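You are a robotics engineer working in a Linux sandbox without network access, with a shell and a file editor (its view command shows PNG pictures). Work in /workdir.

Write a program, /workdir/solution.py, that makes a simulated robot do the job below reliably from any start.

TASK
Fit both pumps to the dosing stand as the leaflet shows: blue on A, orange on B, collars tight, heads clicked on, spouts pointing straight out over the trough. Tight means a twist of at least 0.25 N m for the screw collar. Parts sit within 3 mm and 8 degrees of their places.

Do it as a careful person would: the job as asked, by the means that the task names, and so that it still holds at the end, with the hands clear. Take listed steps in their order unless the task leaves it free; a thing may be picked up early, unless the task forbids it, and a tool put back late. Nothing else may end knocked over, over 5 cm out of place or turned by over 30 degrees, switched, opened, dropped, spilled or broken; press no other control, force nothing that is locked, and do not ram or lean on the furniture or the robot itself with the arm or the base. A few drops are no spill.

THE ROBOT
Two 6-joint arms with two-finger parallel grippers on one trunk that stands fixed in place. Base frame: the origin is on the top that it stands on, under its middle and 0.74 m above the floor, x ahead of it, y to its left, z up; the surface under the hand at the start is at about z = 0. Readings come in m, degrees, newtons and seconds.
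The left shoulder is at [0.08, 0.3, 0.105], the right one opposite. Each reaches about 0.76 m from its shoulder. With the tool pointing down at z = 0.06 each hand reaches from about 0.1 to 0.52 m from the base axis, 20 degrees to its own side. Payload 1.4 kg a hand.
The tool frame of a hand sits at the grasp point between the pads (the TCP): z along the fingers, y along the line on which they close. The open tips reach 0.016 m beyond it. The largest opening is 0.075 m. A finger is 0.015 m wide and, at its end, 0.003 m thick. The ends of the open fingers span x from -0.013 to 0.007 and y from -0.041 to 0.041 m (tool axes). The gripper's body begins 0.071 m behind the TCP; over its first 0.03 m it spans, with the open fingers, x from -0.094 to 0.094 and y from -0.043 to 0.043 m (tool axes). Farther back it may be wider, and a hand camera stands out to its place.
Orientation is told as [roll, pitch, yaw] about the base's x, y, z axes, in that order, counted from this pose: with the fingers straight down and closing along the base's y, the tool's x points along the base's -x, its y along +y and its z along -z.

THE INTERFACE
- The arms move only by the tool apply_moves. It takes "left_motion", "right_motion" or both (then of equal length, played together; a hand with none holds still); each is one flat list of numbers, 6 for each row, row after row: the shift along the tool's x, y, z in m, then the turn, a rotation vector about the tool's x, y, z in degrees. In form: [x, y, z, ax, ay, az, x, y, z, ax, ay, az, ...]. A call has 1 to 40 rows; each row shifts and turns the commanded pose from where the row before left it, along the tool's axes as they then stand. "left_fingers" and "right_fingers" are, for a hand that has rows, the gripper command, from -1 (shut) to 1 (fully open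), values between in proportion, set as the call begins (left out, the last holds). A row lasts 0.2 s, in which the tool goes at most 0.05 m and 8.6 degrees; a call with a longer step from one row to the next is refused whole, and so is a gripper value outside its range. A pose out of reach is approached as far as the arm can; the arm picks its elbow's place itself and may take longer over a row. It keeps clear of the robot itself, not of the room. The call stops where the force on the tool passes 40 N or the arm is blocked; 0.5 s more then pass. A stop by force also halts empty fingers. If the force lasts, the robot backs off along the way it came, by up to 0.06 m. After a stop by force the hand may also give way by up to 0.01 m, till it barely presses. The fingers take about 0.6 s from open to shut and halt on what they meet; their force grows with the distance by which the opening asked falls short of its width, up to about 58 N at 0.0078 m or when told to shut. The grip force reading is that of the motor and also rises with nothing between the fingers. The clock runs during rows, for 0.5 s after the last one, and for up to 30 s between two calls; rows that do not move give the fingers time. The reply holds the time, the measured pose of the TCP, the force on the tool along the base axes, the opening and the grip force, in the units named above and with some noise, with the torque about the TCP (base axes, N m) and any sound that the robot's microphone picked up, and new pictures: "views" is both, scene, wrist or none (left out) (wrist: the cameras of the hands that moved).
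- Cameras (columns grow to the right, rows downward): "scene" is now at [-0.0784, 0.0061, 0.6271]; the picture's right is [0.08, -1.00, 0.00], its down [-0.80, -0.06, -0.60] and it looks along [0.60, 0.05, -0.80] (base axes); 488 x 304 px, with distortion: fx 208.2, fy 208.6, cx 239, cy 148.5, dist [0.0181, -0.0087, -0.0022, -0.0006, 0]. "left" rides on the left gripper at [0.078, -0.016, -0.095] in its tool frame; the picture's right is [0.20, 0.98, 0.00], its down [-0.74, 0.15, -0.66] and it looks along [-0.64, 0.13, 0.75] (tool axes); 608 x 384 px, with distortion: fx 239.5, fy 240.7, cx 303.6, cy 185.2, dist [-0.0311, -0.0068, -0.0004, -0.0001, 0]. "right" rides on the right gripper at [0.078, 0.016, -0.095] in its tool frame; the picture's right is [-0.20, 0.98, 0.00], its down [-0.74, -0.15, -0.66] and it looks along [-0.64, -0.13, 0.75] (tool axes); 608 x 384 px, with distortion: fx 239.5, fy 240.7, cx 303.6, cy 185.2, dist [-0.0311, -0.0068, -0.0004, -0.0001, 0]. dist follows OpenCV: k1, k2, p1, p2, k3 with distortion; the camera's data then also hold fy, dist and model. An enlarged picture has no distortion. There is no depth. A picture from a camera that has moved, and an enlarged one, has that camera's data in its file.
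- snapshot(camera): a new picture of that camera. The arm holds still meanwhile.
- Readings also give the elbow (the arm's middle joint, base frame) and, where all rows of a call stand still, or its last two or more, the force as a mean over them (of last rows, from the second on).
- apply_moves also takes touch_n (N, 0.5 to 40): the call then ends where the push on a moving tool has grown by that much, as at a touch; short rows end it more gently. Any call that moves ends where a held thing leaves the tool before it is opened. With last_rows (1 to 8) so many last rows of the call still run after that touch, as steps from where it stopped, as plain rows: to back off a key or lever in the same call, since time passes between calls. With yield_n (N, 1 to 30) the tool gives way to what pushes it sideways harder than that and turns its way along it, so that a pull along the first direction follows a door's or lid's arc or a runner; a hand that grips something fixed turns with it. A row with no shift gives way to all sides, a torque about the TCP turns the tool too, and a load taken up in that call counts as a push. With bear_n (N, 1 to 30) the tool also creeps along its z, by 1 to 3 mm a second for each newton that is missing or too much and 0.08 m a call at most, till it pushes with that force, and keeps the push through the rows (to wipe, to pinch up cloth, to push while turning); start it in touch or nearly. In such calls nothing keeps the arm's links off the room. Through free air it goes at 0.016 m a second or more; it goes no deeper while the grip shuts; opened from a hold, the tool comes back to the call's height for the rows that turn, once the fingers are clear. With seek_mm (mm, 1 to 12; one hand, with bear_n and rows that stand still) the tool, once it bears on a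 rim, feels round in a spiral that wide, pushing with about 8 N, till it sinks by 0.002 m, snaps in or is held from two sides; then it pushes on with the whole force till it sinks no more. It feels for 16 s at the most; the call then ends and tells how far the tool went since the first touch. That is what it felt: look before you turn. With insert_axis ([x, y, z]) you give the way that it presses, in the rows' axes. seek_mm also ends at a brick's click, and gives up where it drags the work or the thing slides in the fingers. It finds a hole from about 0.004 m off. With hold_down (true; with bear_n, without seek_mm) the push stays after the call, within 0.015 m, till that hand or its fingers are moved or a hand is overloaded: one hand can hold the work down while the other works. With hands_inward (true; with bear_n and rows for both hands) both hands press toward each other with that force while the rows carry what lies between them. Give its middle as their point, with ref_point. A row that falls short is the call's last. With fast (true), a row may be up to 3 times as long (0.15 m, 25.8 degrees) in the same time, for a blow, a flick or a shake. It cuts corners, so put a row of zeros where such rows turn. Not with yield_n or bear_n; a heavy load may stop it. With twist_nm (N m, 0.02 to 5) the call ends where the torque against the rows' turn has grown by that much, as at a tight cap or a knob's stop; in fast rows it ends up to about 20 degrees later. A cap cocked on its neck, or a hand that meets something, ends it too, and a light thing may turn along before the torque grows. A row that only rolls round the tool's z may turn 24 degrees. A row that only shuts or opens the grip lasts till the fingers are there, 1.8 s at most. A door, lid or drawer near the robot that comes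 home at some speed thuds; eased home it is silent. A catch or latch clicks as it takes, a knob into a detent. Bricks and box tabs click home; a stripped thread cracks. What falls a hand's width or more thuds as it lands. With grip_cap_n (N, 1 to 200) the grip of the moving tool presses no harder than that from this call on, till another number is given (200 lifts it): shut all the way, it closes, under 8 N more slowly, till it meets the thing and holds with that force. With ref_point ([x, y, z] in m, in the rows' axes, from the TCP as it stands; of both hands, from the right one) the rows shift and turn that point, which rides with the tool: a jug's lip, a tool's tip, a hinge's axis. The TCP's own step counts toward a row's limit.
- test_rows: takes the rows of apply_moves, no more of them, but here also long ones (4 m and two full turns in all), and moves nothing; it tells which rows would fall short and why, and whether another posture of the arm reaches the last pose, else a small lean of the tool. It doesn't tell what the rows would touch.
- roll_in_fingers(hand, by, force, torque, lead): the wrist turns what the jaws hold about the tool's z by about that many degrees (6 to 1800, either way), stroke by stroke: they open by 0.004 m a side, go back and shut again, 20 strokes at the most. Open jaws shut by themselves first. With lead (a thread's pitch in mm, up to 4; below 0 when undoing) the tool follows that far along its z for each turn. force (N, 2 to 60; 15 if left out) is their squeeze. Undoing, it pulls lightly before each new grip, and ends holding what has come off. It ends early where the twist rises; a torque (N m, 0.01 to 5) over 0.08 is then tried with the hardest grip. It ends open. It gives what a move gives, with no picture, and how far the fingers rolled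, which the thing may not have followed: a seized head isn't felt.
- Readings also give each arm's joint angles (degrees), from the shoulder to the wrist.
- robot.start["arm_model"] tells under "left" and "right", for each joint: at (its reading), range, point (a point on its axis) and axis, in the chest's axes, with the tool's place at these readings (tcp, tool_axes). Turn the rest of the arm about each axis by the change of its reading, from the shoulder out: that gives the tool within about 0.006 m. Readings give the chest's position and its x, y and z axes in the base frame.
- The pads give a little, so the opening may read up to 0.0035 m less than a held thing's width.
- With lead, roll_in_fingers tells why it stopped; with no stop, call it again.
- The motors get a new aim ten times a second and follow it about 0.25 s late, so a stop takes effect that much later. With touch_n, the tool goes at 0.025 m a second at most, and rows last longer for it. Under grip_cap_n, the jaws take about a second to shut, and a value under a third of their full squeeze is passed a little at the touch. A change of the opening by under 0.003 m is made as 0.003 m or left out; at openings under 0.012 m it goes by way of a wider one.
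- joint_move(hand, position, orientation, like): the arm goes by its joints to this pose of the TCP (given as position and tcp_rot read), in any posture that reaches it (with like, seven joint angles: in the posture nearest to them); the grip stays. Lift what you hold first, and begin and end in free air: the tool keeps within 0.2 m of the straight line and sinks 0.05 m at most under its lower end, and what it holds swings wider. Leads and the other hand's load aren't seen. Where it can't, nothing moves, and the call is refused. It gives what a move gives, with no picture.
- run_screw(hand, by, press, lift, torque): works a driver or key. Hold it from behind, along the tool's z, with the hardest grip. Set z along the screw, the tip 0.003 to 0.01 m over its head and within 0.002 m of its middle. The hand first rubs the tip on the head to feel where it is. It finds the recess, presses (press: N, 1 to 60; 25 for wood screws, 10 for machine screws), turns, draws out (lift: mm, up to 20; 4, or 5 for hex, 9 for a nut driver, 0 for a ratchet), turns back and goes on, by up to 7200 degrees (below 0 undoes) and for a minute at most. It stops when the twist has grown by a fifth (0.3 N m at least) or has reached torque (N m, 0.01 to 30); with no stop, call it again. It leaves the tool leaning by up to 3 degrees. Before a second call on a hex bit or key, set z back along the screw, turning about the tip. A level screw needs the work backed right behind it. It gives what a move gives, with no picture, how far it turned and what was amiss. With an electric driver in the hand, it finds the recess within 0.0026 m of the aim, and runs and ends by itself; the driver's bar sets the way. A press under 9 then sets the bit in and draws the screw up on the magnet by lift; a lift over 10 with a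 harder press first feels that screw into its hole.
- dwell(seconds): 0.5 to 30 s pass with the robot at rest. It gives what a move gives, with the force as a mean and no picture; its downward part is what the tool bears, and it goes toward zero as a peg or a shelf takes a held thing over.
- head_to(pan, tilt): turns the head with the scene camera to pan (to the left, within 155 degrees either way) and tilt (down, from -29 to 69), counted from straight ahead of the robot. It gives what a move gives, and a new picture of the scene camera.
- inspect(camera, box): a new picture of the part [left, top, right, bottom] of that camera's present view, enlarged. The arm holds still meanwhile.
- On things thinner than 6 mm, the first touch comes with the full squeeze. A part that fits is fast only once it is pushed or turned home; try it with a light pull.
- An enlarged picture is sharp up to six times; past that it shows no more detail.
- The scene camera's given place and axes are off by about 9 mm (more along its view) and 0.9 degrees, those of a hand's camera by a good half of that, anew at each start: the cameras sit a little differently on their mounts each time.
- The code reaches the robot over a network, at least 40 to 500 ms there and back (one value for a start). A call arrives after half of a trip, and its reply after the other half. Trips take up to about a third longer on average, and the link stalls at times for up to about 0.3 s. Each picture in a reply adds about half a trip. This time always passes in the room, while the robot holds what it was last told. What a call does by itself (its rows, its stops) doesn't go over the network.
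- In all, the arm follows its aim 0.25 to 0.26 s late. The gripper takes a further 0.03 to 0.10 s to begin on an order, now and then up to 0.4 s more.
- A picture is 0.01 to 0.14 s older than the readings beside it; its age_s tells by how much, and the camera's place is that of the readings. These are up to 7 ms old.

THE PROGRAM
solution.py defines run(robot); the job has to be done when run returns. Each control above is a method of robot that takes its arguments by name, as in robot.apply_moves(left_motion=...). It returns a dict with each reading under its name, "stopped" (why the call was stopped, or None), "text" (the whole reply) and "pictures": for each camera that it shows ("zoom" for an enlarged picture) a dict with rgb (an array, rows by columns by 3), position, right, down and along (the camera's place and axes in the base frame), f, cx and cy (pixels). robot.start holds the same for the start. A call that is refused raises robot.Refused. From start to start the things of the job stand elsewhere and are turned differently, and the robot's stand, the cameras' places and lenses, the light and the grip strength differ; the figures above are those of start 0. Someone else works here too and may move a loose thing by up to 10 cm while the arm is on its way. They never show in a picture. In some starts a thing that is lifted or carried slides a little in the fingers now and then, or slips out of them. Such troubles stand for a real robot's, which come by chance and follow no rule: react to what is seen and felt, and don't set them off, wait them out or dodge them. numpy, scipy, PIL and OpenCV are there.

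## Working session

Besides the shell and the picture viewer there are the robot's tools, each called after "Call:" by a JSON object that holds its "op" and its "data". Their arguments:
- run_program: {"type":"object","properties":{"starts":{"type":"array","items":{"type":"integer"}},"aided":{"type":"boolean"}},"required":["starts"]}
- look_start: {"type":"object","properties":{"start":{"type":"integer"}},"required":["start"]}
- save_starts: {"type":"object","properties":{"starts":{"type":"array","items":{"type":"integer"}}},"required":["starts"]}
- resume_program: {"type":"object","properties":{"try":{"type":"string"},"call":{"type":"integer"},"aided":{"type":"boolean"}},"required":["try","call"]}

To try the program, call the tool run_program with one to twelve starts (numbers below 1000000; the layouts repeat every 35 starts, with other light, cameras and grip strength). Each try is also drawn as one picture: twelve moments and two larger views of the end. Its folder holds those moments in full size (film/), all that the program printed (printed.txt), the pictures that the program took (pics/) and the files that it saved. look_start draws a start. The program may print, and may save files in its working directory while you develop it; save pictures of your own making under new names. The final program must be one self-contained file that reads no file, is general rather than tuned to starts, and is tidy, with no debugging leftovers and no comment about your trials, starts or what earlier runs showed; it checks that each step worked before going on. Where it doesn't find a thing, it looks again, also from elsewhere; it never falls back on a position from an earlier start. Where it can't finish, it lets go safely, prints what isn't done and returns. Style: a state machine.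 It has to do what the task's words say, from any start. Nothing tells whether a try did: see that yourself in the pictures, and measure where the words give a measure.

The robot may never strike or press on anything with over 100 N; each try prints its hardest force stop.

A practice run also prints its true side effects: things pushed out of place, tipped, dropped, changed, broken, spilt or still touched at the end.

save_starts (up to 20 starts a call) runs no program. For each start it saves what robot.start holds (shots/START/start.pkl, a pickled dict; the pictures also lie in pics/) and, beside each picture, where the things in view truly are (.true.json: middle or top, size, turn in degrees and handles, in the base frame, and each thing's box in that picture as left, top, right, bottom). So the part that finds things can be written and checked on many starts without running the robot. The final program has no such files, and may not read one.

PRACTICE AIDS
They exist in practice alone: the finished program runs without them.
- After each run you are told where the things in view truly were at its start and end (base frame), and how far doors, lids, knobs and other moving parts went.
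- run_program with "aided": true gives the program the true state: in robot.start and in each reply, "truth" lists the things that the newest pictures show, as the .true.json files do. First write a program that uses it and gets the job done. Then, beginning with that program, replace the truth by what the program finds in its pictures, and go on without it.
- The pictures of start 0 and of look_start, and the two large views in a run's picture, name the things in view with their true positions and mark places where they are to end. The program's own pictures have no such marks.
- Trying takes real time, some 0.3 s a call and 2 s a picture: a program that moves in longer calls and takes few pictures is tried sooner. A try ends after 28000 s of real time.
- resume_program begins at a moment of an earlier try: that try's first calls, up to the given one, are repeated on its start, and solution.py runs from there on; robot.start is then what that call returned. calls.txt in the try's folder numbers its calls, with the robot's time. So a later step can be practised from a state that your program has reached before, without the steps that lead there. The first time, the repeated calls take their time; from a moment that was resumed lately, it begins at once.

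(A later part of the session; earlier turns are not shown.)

Call:
{"op": "run_program", "data": {"starts": [5,15,1,4,8,10,11], "aided": true}}

```text
start 5: the program ran to its end; ended at 1006 s after 652 calls; force stops 0; side effects: none; picture: runs/021_start5/film.png
truly, at the start (base frame, m): dosing stand middle [0.289, -0.048, 0.057], turned -179.0 degrees; blue pump barrel middle [0.181, 0.114, 0.02], turned 121.0 degrees; blue stroke ring middle [0.227, -0.323, 0.014], turned 84.0 degrees; orange pump barrel middle [0.316, -0.301, 0.022], turned 113.0 degrees; orange stroke ring middle [0.306, 0.167, 0.022], turned -54.0 degrees; screw collar middle [0.278, 0.081, 0.018], turned -21.0 degrees; blue pump head middle [0.235, 0.294, 0.016], turned 141.0 degrees; screw collar middle [0.248, -0.218, 0.018], turned 41.0 degrees; orange pump head middle [0.334, -0.428, 0.012], turned -36.0 degrees; second pump parts board middle [0.298, -0.303, 0.055], turned -89.0 degrees; first pump parts board middle [0.29, 0.175, 0.055], turned -90.0 degrees; pump leaflet middle [0.558, -0.112, 0.133], turned -89.0 degrees
truly, at the end (base frame, m): dosing stand middle [0.289, -0.048, 0.057], turned -179.0 degrees; blue pump barrel middle [0.346, -0.077, 0.094], turned 35.0 degrees; blue stroke ring middle [0.346, -0.077, 0.127], turned 165.0 degrees; orange pump barrel middle [0.226, -0.08, 0.094], turned 127.0 degrees; orange stroke ring middle [0.225, -0.08, 0.134], turned -127.0 degrees; screw collar middle [0.226, -0.079, 0.111], turned -34.0 degrees; blue pump head middle [0.346, -0.05, 0.177], turned -180.0 degrees; screw collar middle [0.346, -0.077, 0.111], turned 73.0 degrees; orange pump head middle [0.225, -0.052, 0.177], turned -179.0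 degrees; second pump parts board middle [0.298, -0.303, 0.055], turned -89.0 degrees
Setback with the ring of the orange pump: it sticks on its way down
Both pumps are fitted.

start 15: the program ran to its end; ended at 898 s after 559 calls; force stops 0; side effects: none; picture: runs/021_start15/film.png
truly, at the start (base frame, m): dosing stand middle [0.278, -0.031, 0.057], turned -162.0 degrees; blue pump barrel middle [0.427, 0.166, 0.022], turned -15.0 degrees; blue stroke ring middle [0.245, -0.362, 0.014], turned -76.0 degrees; orange pump barrel middle [0.419, -0.236, 0.022], turned 0.0 degrees; orange stroke ring middle [0.361, 0.35, 0.013], turned -170.0 degrees; screw collar middle [0.275, 0.141, 0.018], turned 95.0 degrees; blue pump head middle [0.294, 0.281, 0.022], turned -176.0 degrees; screw collar middle [0.231, -0.295, 0.018], turned 122.0 degrees; orange pump head middle [0.386, -0.395, 0.012], turned 36.0 degrees; second pump parts board middle [0.325, -0.27, 0.055], turned -86.0 degrees; first pump parts board middle [0.33, 0.225, 0.055], turned -84.0 degrees; pump leaflet middle [0.618, 0.034, 0.133], turned -97.0 degrees
truly, at the end (base frame, m): dosing stand middle [0.278, -0.031, 0.057], turned -162.0 degrees; blue pump barrel middle [0.34, -0.042, 0.094], turned 32.0 degrees; blue stroke ring middle [0.34, -0.042, 0.127], turned 45.0 degrees; orange pump barrel middle [0.226, -0.08, 0.094], turned 129.0 degrees; orange stroke ring middle [0.226, -0.08, 0.134], turned 105.0 degrees; screw collar middle [0.227, -0.08, 0.111], turned 43.0 degrees; blue pump head middle [0.332, -0.016, 0.177], turned -162.0 degrees; screw collar middle [0.341, -0.042, 0.111], turned -180.0 degrees; orange pump head middle [0.218, -0.054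, 0.177], turned -162.0 degrees; second pump parts board middle [0.325, -0.27, 0.055], turned -86.0 degrees; first pump parts board middle [0.33, 0.224, 0.055], turned -84.0 degrees
Both pumps are fitted.

start 1: the program ran to its end; ended at 934 s after 574 calls; force stops 0; side effects: none; picture: runs/021_start1/film.png
truly, at the start (base frame, m): dosing stand middle [0.233, 0.037, 0.057], turned 0.0 degrees; blue pump barrel middle [0.288, 0.245, 0.022], turned 100.0 degrees; blue stroke ring middle [0.271, -0.185, 0.014], turned 48.0 degrees; orange pump barrel middle [0.339, -0.217, 0.022], turned -130.0 degrees; orange stroke ring middle [0.276, 0.327, 0.022], turned -133.0 degrees; screw collar middle [0.207, 0.198, 0.018], turned -47.0 degrees; blue pump head middle [0.386, 0.321, 0.022], turned 175.0 degrees; screw collar middle [0.217, -0.149, 0.018], turned 88.0 degrees; orange pump head middle [0.247, -0.338, 0.017], turned -10.0 degrees; first pump parts board middle [0.29, 0.275, 0.055], turned -90.0 degrees; second pump parts board middle [0.29, -0.216, 0.055], turned -91.0 degrees; pump leaflet middle [0.574, 0.032, 0.133], turned -76.0 degrees
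truly, at the end (base frame, m): dosing stand middle [0.233, 0.037, 0.057], turned 0.0 degrees; blue pump barrel middle [0.178, 0.068, 0.094], turned 78.0 degrees; blue stroke ring middle [0.177, 0.068, 0.127], turned 88.0 degrees; orange pump barrel middle [0.297, 0.067, 0.094], turned 172.0 degrees; orange stroke ring middle [0.297, 0.067, 0.134], turned 167.0 degrees; screw collar middle [0.297, 0.067, 0.111], turned -102.0 degrees; blue pump head middle [0.178, 0.04, 0.177], turned 0.0 degrees; screw collar middle [0.177, 0.067, 0.111], turned 109.0 degrees; orange pump head middle [0.297, 0.04, 0.177], turned 1.0 degrees; first pump parts board middle [0.291, 0.275, 0.055], turned -90.0 degrees; second pump parts board middle [0.29, -0.216, 0.055], turned -91.0 degrees
Both pumps are fitted.

start 4: the program ran to its end; ended at 1492 s after 725 calls; force stops 0; side effects: none; picture: runs/021_start4/film.png
truly, at the start (base frame, m): dosing stand middle [0.306, -0.005, 0.057], turned -157.0 degrees; blue pump barrel middle [0.414, 0.145, 0.024], turned 141.0 degrees; blue stroke ring middle [0.448, -0.331, 0.014], turned -92.0 degrees; orange pump barrel middle [0.352, -0.178, 0.022], turned 95.0 degrees; orange stroke ring middle [0.468, 0.26, 0.013], turned -90.0 degrees; screw collar middle [0.23, 0.171, 0.016], turned -77.0 degrees; blue pump head middle [0.29, 0.317, 0.022], turned 113.0 degrees; screw collar middle [0.235, -0.227, 0.017], turned 38.0 degrees; orange pump head middle [0.379, -0.295, 0.022], turned -152.0 degrees; second pump parts board middle [0.345, -0.26, 0.055], turned -81.0 degrees; first pump parts board middle [0.34, 0.225, 0.055], turned -90.0 degrees; pump leaflet middle [0.602, -0.014, 0.133], turned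 -90.0 degrees
truly, at the end (base frame, m): dosing stand middle [0.306, -0.005, 0.057], turned -157.0 degrees; blue pump barrel middle [0.37, -0.012, 0.094], turned 85.0 degrees; blue stroke ring middle [0.369, -0.012, 0.127], turned -41.0 degrees; orange pump barrel middle [0.258, -0.057, 0.094], turned 64.0 degrees; orange stroke ring middle [0.258, -0.056, 0.134], turned 156.0 degrees; screw collar middle [0.259, -0.057, 0.111], turned -87.0 degrees; blue pump head middle [0.36, 0.014, 0.178], turned -159.0 degrees; screw collar middle [0.369, -0.011, 0.111], turned 93.0 degrees; orange pump head middle [0.248, -0.032, 0.177], turned -158.0 degrees; second pump parts board middle [0.345, -0.26, 0.055], turned -81.0 degrees; first pump parts board middle [0.34, 0.225, 0.055], turned -90.0 degrees
Setback with the barrel of the blue pump: stopped in row 6 (left hand): the held thing left the tool; the commanded pose is now the measured one
Setback with the collar of the blue pump: not found where expected: collar
Setback with the collar of the orange pump: something holds the left hand back
Setback with the collar of the orange pump: something holds the left hand back
Setback with the collar of the orange pump: something holds the left hand back
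Setback with the collar of the orange pump: something holds the left hand back
Setback with the ring of the orange pump: something holds the left hand back
Both pumps are fitted.

start 8: the program ran to its end; ended at 723 s after 444 calls; force stops 0; side effects: none; picture: runs/021_start8/film.png
truly, at the start (base frame, m): dosing stand middle [0.355, -0.027, 0.057], turned -88.0 degrees; blue pump barrel middle [0.278, 0.247, 0.022], turned 142.0 degrees; blue stroke ring middle [0.395, -0.191, 0.014], turned 102.0 degrees; orange pump barrel middle [0.346, -0.282, 0.022], turned -71.0 degrees; orange stroke ring middle [0.276, 0.318, 0.022], turned -21.0 degrees; screw collar middle [0.254, 0.155, 0.018], turned -64.0 degrees; blue pump head middle [0.392, 0.267, 0.022], turned 47.0 degrees; screw collar middle [0.258, -0.239, 0.018], turned -121.0 degrees; orange pump head middle [0.44, -0.342, 0.022], turned 141.0 degrees; second pump parts board middle [0.34, -0.265, 0.055], turned -90.0 degrees; first pump parts board middle [0.34, 0.225, 0.055], turned -90.0 degrees; pump leaflet middle [0.56, 0.054, 0.133], turned -91.0 degrees
truly, at the end (base frame, m): dosing stand middle [0.355, -0.027, 0.057], turned -88.0 degrees; blue pump barrel middle [0.384, 0.03, 0.094], turned 37.0 degrees; blue stroke ring middle [0.395, -0.191, 0.014], turned 102.0 degrees; orange pump barrel middle [0.387, -0.09, 0.094], turned 53.0 degrees; orange stroke ring middle [0.276, 0.318, 0.022], turned -21.0 degrees; screw collar middle [0.384, 0.03, 0.111], turned -78.0 degrees; blue pump head middle [0.392, 0.267, 0.022], turned 47.0 degrees; screw collar middle [0.387, -0.09, 0.111], turned -97.0 degrees; orange pump head middle [0.44, -0.342, 0.022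], turned 141.0 degrees; second pump parts board middle [0.34, -0.265, 0.055], turned -90.0 degrees; first pump parts board middle [0.34, 0.225, 0.055], turned -90.0 degrees
Setback with the ring of the blue pump: neither hand can take it
Setback with the ring of the blue pump: neither hand can take it
Setback with the ring of the blue pump: neither hand can take it
Setback with the ring of the blue pump: neither hand can take it
Setback with the ring of the blue pump: neither hand can take it
Setback with the ring of the blue pump: neither hand can take it
Setback with the ring of the blue pump: neither hand can take it
Setback with the ring of the blue pump: neither hand can take it
Setback with the ring of the blue pump: neither hand can take it
Setback with the ring of the blue pump: neither hand can take it
Setback with the ring of the blue pump: neither hand can take it
Setback with the ring of the blue pump: neither hand can take it
Setback with the ring of the blue pump: neither hand can take it
Not done: the ring of the blue pump, the ring of the orange pump, the head of the blue pump, the head of the orange pump

start 10: the program ran to its end; ended at 932 s after 545 calls; force stops 0; side effects: none; picture: runs/021_start10/film.png
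truly, at the start (base frame, m): dosing stand middle [0.262, -0.027, 0.057], turned -4.0 degrees; blue pump barrel middle [0.418, 0.27, 0.022], turned -32.0 degrees; blue stroke ring middle [0.307, -0.282, 0.014], turned -128.0 degrees; orange pump barrel middle [0.354, -0.229, 0.022], turned 30.0 degrees; orange stroke ring middle [0.388, 0.344, 0.013], turned 179.0 degrees; screw collar middle [0.298, 0.162, 0.018], turned -127.0 degrees; blue pump head middle [0.288, 0.301, 0.022], turned 170.0 degrees; screw collar middle [0.266, -0.37, 0.016], turned -164.0 degrees; orange pump head middle [0.423, -0.321, 0.022], turned -6.0 degrees; second pump parts board middle [0.34, -0.265, 0.055], turned -90.0 degrees; first pump parts board middle [0.34, 0.225, 0.055], turned -90.0 degrees; pump leaflet middle [0.603, 0.03, 0.133], turned -85.0 degrees
truly, at the end (base frame, m): dosing stand middle [0.262, -0.027, 0.057], turned -4.0 degrees; blue pump barrel middle [0.208, 0.005, 0.094], turned -70.0 degrees; blue stroke ring middle [0.208, 0.005, 0.127], turned -51.0 degrees; orange pump barrel middle [0.328, -0.001, 0.094], turned 165.0 degrees; orange stroke ring middle [0.327, -0.001, 0.134], turned 120.0 degrees; screw collar middle [0.328, -0.001, 0.111], turned 157.0 degrees; blue pump head middle [0.207, -0.022, 0.177], turned -3.0 degrees; screw collar middle [0.208, 0.006, 0.111], turned -44.0 degrees; orange pump head middle [0.326, -0.028, 0.178], turned -4.0 degrees; second pump parts board middle [0.34, -0.265, 0.055], turned -90.0 degrees; first pump parts board middle [0.34, 0.225, 0.055], turned -90.0 degrees
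Setback with the ring of the blue pump: not found where expected: blue ring
Both pumps are fitted.

start 11: the program ran to its end; ended at 955 s after 528 calls; force stops 0; side effects: none; picture: runs/021_start11/film.png
truly, at the start (base frame, m): dosing stand middle [0.272, -0.026, 0.057], turned 170.0 degrees; blue pump barrel middle [0.261, 0.245, 0.022], turned -154.0 degrees; blue stroke ring middle [0.327, -0.172, 0.014], turned -141.0 degrees; orange pump barrel middle [0.339, -0.294, 0.022], turned -160.0 degrees; orange stroke ring middle [0.269, 0.31, 0.022], turned -88.0 degrees; screw collar middle [0.252, 0.186, 0.018], turned -179.0 degrees; blue pump head middle [0.447, 0.262, 0.022], turned 31.0 degrees; screw collar middle [0.234, -0.369, 0.014], turned 102.0 degrees; orange pump head middle [0.433, -0.301, 0.022], turned 36.0 degrees; second pump parts board middle [0.34, -0.265, 0.055], turned -90.0 degrees; first pump parts board middle [0.339, 0.226, 0.055], turned -89.0 degrees; pump leaflet middle [0.598, -0.087, 0.133], turned -88.0 degrees
truly, at the end (base frame, m): dosing stand middle [0.272, -0.027, 0.057], turned 169.0 degrees; blue pump barrel middle [0.321, -0.067, 0.094], turned 26.0 degrees; blue stroke ring middle [0.321, -0.067, 0.127], turned -152.0 degrees; orange pump barrel middle [0.203, -0.045, 0.094], turned 170.0 degrees; orange stroke ring middle [0.203, -0.044, 0.134], turned -171.0 degrees; screw collar middle [0.204, -0.045, 0.111], turned 119.0 degrees; blue pump head middle [0.326, -0.04, 0.177], turned 169.0 degrees; screw collar middle [0.322, -0.067, 0.111], turned -169.0 degrees; orange pump head middle [0.208, -0.018, 0.178], turned 169.0 degrees; second pump parts board middle [0.34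, -0.265, 0.055], turned -90.0 degrees; first pump parts board middle [0.339, 0.226, 0.055], turned -89.0 degrees
Both pumps are fitted.
```

```bash
cd /workdir && wc -l src/*.py && cat cfg.json
```

```text
   113 src/10_geometry.py
   115 src/20_mesh.py
    87 src/25_models.py
   122 src/27_robot_model.py
   222 src/30_vision.py
   177 src/35_finder.py
   191 src/40_belief.py
   193 src/45_arm.py
   200 src/50_scene.py
   299 src/60_planner.py
   504 src/70_job.py
  2223 total
{"keep":["choose","press","recover"]}
```

```bash
cd /workdir && cat src/60_planner.py
```

```text
# ---------------------------------------------------------------- choosing grips and ways

PAD = np.array([-3, 0, 8]) * MM    # The point of the tool that a part's axis is to pass through.
SLACK = 10 * MM                    # How much wider than a part the jaws stand while they pass it.
HOVER = 45 * MM
COLLAR_WIDTH = 47.4 * MM
EASY_UP = tool_pose(np.zeros(3), 0.0, 15 * DEG)[2, :3]    # What points up, in the axes of a tool at ease.


class Grips:
    """All ways to hold a part by one of its cylinders: poses of the tool on the part, by lean and azimuth."""

    LEANS = np.arange(-176, 177, 8) * DEG
    AZIMUTHS = np.arange(0, 360, 10) * DEG

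    def __init__(self, middle, width, best_lean, cost=0.0, for_fitting=True):
        self.middle, self.width, self.for_fitting = middle, width * MM, for_fitting
        self.tools = middle @ tool_pose(np.zeros(3), self.AZIMUTHS, self.LEANS[:, None]) @ frame(origin=-PAD)
        leans = self.LEANS[:, None] + 0 * self.AZIMUTHS
        self.costs = cost + np.minimum(((np.abs(leans) / DEG - best_lean) / 36) ** 2, 3) + 0.7 * (leans < 0)


@functools.cache
def grips_of(kind):
    if kind.name == 'barrel':
        return [Grips(shift(z=28 * MM), 14.8, 60), Grips(shift(z=41 * MM), 14.8, 60, 0.4),
                Grips(shift(z=17 * MM), 14.8, 60, 0.4), Grips(shift(z=-24 * MM), 23, 80, 0.4, False),
                Grips(shift(z=-66 * MM), 7.5, 80, 2.0, False)]
    if kind.name == 'collar':
        return [Grips(shift(z=15 * MM), 47.4, 24), Grips(shift(z=6 * MM), 47.4, 24, 0.0, False)]
    if kind.name == 'ring':
        return [Grips(shift(z=max(kind.height - 8.5 * MM, 13.8 * MM)), 26, 24)]
    return [Grips(shift(z=20 * MM), 36, 24), Grips(shift(z=27 * MM), 36, 50, 0.5, False),
            Grips(shift(z=6 * MM), 29.5, 70, 0.5, False), Grips(shift(z=1 * MM), 29.5, 70, 1.0, False),
            Grips(shift(30 * MM, 0, 17 * MM) @ spin(EY, 92 * DEG), 9.2, 90, 1.0, False)]


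def postures_of(part):
    """The poses that a part may equally be said to have; a round one gets its x in a vertical plane."""
    pose = part.pose
    if not part.kind.round:
        return [pose]
    pose = pose @ spin(EZ, heading(pose[2]))
    flipped = pose @ shift(z=part.kind.height) @ spin(EX, np.pi)
    return [p for p in (pose, flipped) if p[2, 2] > -0.5] if part.kind.name == 'ring' else [pose]


def backed_off(tools, distance):
    """Tool poses moved as straight up as the open jaws allow."""
    closing = tools[..., :3, 1]
    return frame(origin=unit(EZ - closing * closing[..., 2:]) * distance) @ tools


def ways_up(kind):
    """For each way in which a part may be set down, the directions in it that can then point up."""
    if kind.name == 'head':
        return [rest[2:] for rest, _, _ in kind.rests[:3]]
    rolls = spin(EZ, Grips.AZIMUTHS)[:, :3, :3]
    if kind.name == 'barrel':
        return [rolls @ kind.rests[0][0][2]]
    return [EZ[None], -EZ[None] if kind.name == 'ring' else rolls @ EX]


class Plan:
    """Which arm takes a part that has this pose, and the tool's pose on the part."""

    def __init__(self, cost, arm, pose, grips, tool):
        self.cost, self.arm, self.pose, self.grips, self.tool = cost, arm, pose, grips, tool


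class Planner:
    def __init__(self, scene):
        self.scene = scene
        self.shunned = {arm: np.zeros((0, 6)) for arm in scene.arms}

    def shun(self, arm):
        """Has later plans keep away from the posture in which the arm has just failed."""
        self.shunned[arm] = np.vstack([self.shunned[arm], arm.joints])

    def rate(self, arm, ways, opening, but=()):
        """The cost of passing through a few tool poses (first axis), for many choices; endless if impossible."""
        choices = ways.shape[1:-2]
        ways = ways.reshape(len(ways), -1, 4, 4)
        costs = np.full(ways.shape[1], np.inf)
        postures = arm.postures(ways)
        room = joint_room(postures).min(0) / DEG
        able = np.flatnonzero((room > 2.5) & (ways[..., 2, 2].max(0) < 0.3))
        if len(able):
            centres, radii = arm.balls(postures[:, able], opening)
            wanted = np.minimum(1.1 * MM + 1.1 * radii, 14 * MM)
            share = np.minimum(self.scene.clearance(centres, radii, but) / wanted, 1).min(0)
            reach = length(ways[0, able, :2, 3] - arm.mounting[:2, 3])
            cost = (6 * (1 - share.min(1)) ** 2 + 0.5 * ((1 - share) ** 2).sum(1)
                    + (np.maximum(12 - room[able], 0) / 6) ** 2 + (np.maximum(reach - 0.35, 0) / 0.2) ** 2
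                    + 0.25 * postures[0, able, 4] ** 2 + 0.05 * postures[0, able, 5] ** 2
                    + np.exp(-(length(postures[0, able, None] - self.shunned[arm]) / 0.5) ** 2).sum(1))
            costs[able] = np.where(share.min(1) > 0.25, cost, np.inf)
        return costs.reshape(choices)

    def rate_picks(self, arm, part, pose, grips, wanted):
        """The cost of each wanted grip on a part that lies so."""
        tools = grips.tools[wanted]
        balls = jaw_balls(grips.width + 1.5 * MM)
        gaps = [block.distance(np.eye(4), carry(tools, balls[:, :3])) - balls[:, 3] for block in part.kind.blocks]
        wanted = wanted.copy()
        wanted[wanted] = (np.min(gaps, (0, 2)) > 0) & (np.abs((pose @ tools)[:, 2, 1]) < 0.66)
        tools = pose @ grips.tools[wanted]
        costs = np.full(wanted.shape, np.inf)
        if len(tools):
            with part.supposed(pose):
                ways = np.array([backed_off(tools, distance) for distance in (0, 15 * MM, HOVER)])
                costs[wanted] = self.rate(arm, ways, grips.width + SLACK) + 3 * tools[:, 2, 1] ** 2
        return costs + grips.costs

    def rate_seating(self, arm, part, tools, step, opening):
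        """The cost of bringing a part down to its seat, which these tool poses have it in."""
        ways = np.array([shift(z=height) @ tools for height in np.linspace(0, step.entry + 10 * MM, 4)])
        return self.rate(arm, ways, opening, [part])

    def seatings(self, part, step):
        """For each arm and set of grips, what fitting the part costs with each grip."""
        result = []
        for arm, grips in itertools.product(self.scene.arms, grips_of(part.kind)):
            if grips.for_fitting:
                costs = self.rate_seating(arm, part, step.seat @ grips.tools, step, grips.width + SLACK)
                if part.kind.round:
                    costs = costs.min(1, keepdims=True) + np.zeros(costs.shape)
                result.append((arm, grips, costs))
        return result

    def direct(self, part, poses, seatings):
        """The best plan that fits a part without setting it down, if there is one."""
        plans = []
        for (arm, grips, seating), pose in itertools.product(seatings, poses):
            if np.isfinite(seating).any():
                costs = self.rate_picks(arm, part, pose, grips, np.isfinite(seating)) + seating
                plans.append(Plan(costs.min(), arm, pose, grips, grips.tools.reshape(-1, 4, 4)[costs.argmin()]))
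        return min((plan for plan in plans if np.isfinite(plan.cost)), key=lambda plan: plan.cost, default=None)

    def picks(self, part):
        """All plans that take a part up, whether or not they can fit it."""
        plans = []
        for arm, grips, pose in itertools.product(self.scene.arms, grips_of(part.kind), postures_of(part)):
            costs = self.rate_picks(arm, part, pose, grips, np.ones(grips.costs.shape, bool))
            able = np.isfinite(costs)
            plans += [Plan(cost, arm, pose, grips, tool) for cost, tool in zip(costs[able], grips.tools[able])]
        return plans

    def layings(self, part, plan, up):
        """Where a part, so held, can be set down with that side up: cost, pose at letting go, and at rest."""
        easy = plan.tool[:3, :3] @ EASY_UP
        tilt = np.clip(angle_between(up, easy) - 25 * DEG, 0, 30 * DEG) * (abs(up[2]) > 0.9 or not part.kind.round)
        resting = frame(aligning(up, EZ))
        held = spin(unit(np.cross(resting[:3, :3] @ easy, EZ)), tilt) @ resting
        x, y, yaw = grid(np.arange(0.14, 0.5, 0.04), np.arange(-0.52, 0.53, 0.04), np.arange(0, 360, 30) * DEG).T
        places = shift(x, y) @ spin(EZ, yaw)
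        cloud = part.kind.cloud - part.kind.anchor
        footprint = carry(resting, cloud)[::len(cloud) // 20] * (1, 1, 0)
        footprint = carry(places, footprint + unit(footprint) * 12 * MM)
        ground = self.scene.ground(footprint)
        room = self.scene.clearance(footprint + EZ * (ground[..., None] + 25 * MM), 0.0, [part]).min(1)
        places = (shift(z=ground[:, 0]) @ places)[(np.ptp(ground, axis=1) == 0) & (room > 21 * MM)]
        held, resting = (places @ shift(z=-carry(pose, cloud)[:, 2].min()) @ pose @ frame(origin=-part.kind.anchor)
                         for pose in (held, resting))
        ways = np.array([backed_off(held @ plan.tool, distance) for distance in (MM, HOVER)])
        costs = (plan.cost + self.rate(plan.arm, ways, plan.grips.width + SLACK, [part]) + (tilt / (20 * DEG)) ** 2
                 + 2 * length(held[:, :2, 3] - part.pose[:2, 3]))
        return [(costs[k], plan, held[k], resting[k]) for k in np.flatnonzero(np.isfinite(costs))]

    def aside(self, part, plans, seatings):
        """Of these plans, the best for setting a part down where it can be taken better: cost, plan and poses."""
        layings = []
        for arm, ups in itertools.product(self.scene.arms, ways_up(part.kind)):
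            ranked = []
            for plan in plans:
                angles = angle_between(ups, plan.tool[:3, :3] @ EASY_UP)
                if plan.arm is arm and angles.min() < 85 * DEG:
                    ranked.append((plan.cost + (angles.min() / (20 * DEG)) ** 2, plan, ups[angles.argmin()]))
            for _, plan, up in sorted(ranked, key=lambda entry: entry[0])[:3]:
                layings += self.layings(part, plan, up)
        layings.sort(key=lambda laying: laying[0])
        best = (np.inf, None, None, None)
        for cost, plan, held, resting in layings[:40] + layings[40::1 + len(layings) // 120]:
            if cost + 1 < best[0]:
                onward = self.direct(part, [resting], seatings)
                cost += onward.cost if onward else 40 - 10 * resting[2, 2]
                best = min(best, (cost, plan, held, resting), key=lambda laying: laying[0])
        return best

    def vantage(self, arms):
        """The arm, and the pose for it, whose camera shows most of what has been seen least."""
        x, y, z, azimuth, lean = grid([0.15, 0.25, 0.35, 0.45], np.arange(-0.05, 0.5, 0.1), [0.19, 0.23],
                                      np.arange(-150, 151, 30) * DEG, np.array([-10, 10, 25]) * DEG).T
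        choices = []
        for arm in arms:
            poses = tool_pose(np.stack([x, y * arm.side, z], 1), azimuth, lean)
            poses = poses[joint_room(arm.postures(poses)) > 8 * DEG]
            postures = arm.postures(poses)
            for pose in poses[(self.gaps(arm, postures) > 35 * MM) & (np.abs(postures[:, 4]) < 30 * DEG)]:
                seen = self.scene.in_sight(arm.camera, pose @ arm.camera.local)
                choices.append((self.scene.unseen[seen].sum(), arm, pose))
        return max(choices, key=lambda choice: choice[0])[1:]

    def way_out(self, arm):
        """The pose to which a hand best withdraws from close quarters: about upward, or else backward."""
        start = arm.tool.pose
        up, back = (backed_off(start, 1.0) - start)[:3, 3], -start[:3, 2]
        ways = unit(np.vstack([EZ, up, up + circle(0.22, 0, 8), up + back, back]))
        if arm.load and self.scene.clearance(arm.load.corners, 0.0, [arm.load]).min() < -4 * MM:
            ways = ways[:1]
        poses = frame(origin=np.arange(9, 136, 9)[:, None, None] * MM * ways) @ start
        postures = arm.postures(poses)
        able = np.minimum.accumulate(joint_room(postures)) > min(joint_room(arm.joints), 0)
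        gaps = np.full(able.shape, -2 * MM)
        if able.any():
            gaps[able] = self.gaps(arm, postures[able])
        way = np.argmax(np.minimum(gaps[:5], 4 * MM).sum(0) + 2 * MM * ways[:, 2])
        count = min(able[:, way].sum(), 5 + np.argmax(gaps[4:, way] > 6 * MM))
        return poses[count - 1, way] if count else start

    def stroke(self, collar, step):
        """The arm that best turns a collar, and the tool poses of one clockwise stroke, seen from the neck."""
        grips = grips_of(collar.kind)[0]
        seat = frame(self.scene.stand.pose[:3, :3], step.seat[:3, 3])
        choices = []
        for arm in self.scene.arms:
            ways = np.array([shift(z=height) @ seat @ grips.tools for height in (0, 10 * MM, 30 * MM, 55 * MM)])
            costs = self.rate(arm, ways, COLLAR_WIDTH + SLACK, [collar]) + grips.costs
            for count in range(3, 14):
                worst = np.max([np.roll(costs, k, 1) for k in range(count + 1)], 0) + 20 / count
                lean, first = np.unravel_index(worst.argmin(), worst.shape)
                choices.append((worst.min(), arm, grips.tools[lean, first - np.arange(count + 1)]))
        cost, arm, tools = min(choices, key=lambda choice: choice[0])
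        if np.isinf(cost):
            raise Setback('neither hand can turn the collar')
        return arm, tools

    def route(self, arm, goal):
        """Postures, one for each row, that take an arm and its load clear of everything to a posture."""
        stops = [arm.joints, goal]
        for end in (arm.joints, goal):
            lifts = np.vstack([grid([0], [0], [0.03, 0.07, 0.11, 0.16]), circle(0.035, 0.015, 5), circle(0.05, 0.09, 5)])
            stops += list(arm.postures(frame(origin=lifts) @ arm.links(end)[-1]))
            stops += [end - (0, back, raised, 0, 0, 0) for back, raised in ((0.1, 0.1), (0.1, 0.3), (0.3, 0.3),
                                                                            (0.45, -0.2), (0.2, 0.7))]
            stops.append(np.array([end[0], -0.2, 1.25, 1.2, 0.5 * end[4], 0.7 * end[5]]))
        stops = stops[:2] + [stop for stop in stops[2:] if joint_room(stop) > 2 * DEG]
        if joint_room(goal) > 0:
            for berth, widening in ((15 * MM, 0.12), (5 * MM, 0.03), (2 * MM, 0.0)):
                path = self.path(arm, stops, berth, widening)
                if path:
                    return np.vstack([[*self.leg(a, b, 1.0), b] for a, b in zip(path, path[1:])])
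        raise Setback(f'the {arm.name} arm has no free way')

    def path(self, arm, stops, berth, widening):
        """The best way over these stops from the first to the second; its berth widens from what the ends have."""
        ends = np.array(stops[:2])
        places, margins = arm.links(ends)[-1][:, None, :3, 3], self.gaps(arm, ends)[:, None] - 2 * MM
        queue, done = [(0.0, 0.0, True, [0])], set()
        while queue:
            _, cost, checked, path = heapq.heappop(queue)
            here = stops[path[-1]]
            if path[-1] in done:
                continue
            if not checked:
                leg = self.leg(stops[path[-2]], here, 0.4)
                gaps = self.gaps(arm, leg)
                needed = (margins + widening * length(arm.links(leg)[-1][:, :3, 3] - places)).min(0)
                if (gaps > np.minimum(needed, berth)).all():
                    cost += effort(stops[path[-2]], here) * np.mean((np.maximum(25 - gaps / MM, 0) / 10) ** 2)
                    heapq.heappush(queue, (cost + effort(here, stops[1]), cost, True, path))
            elif path[-1] == 1:
                return [stops[k] for k in path]
            else:
                done.add(path[-1])
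                for k in set(range(len(stops))) - done:
                    further = cost + effort(here, stops[k]) + 0.5
                    heapq.heappush(queue, (further + effort(stops[k], stops[1]), further, False, path + [k]))
        return None

    @staticmethod
    def leg(start, end, stride):
        count = 1 + int(effort(start, end) / stride)
        return np.linspace(start, end, count + 1)[1:]

    def gaps(self, arm, postures):
        """For each posture, how near the arm or its load comes to anything."""
        centres, radii = arm.balls(postures, arm.opening)
        if arm.load:
            points = carry(arm.links(postures)[-1] @ arm.load.local, arm.load.kind.cloud)
            centres, radii = np.hstack([centres, points]), np.append(radii, np.zeros(points.shape[1]))
        return self.scene.clearance(centres, radii, [arm.load]).min(1)


def effort(start, end):
    """About how many rows lie between two postures."""
    step = np.abs(end - start)
    turning = length([step[0] + step[5], step[4], (end - start)[1:4].sum()])
    return max(turning / (6 * DEG), length(step * (0.45, 0.45, 0.35, 0.24, 0.17, 0.05)) / (30 * MM))
```

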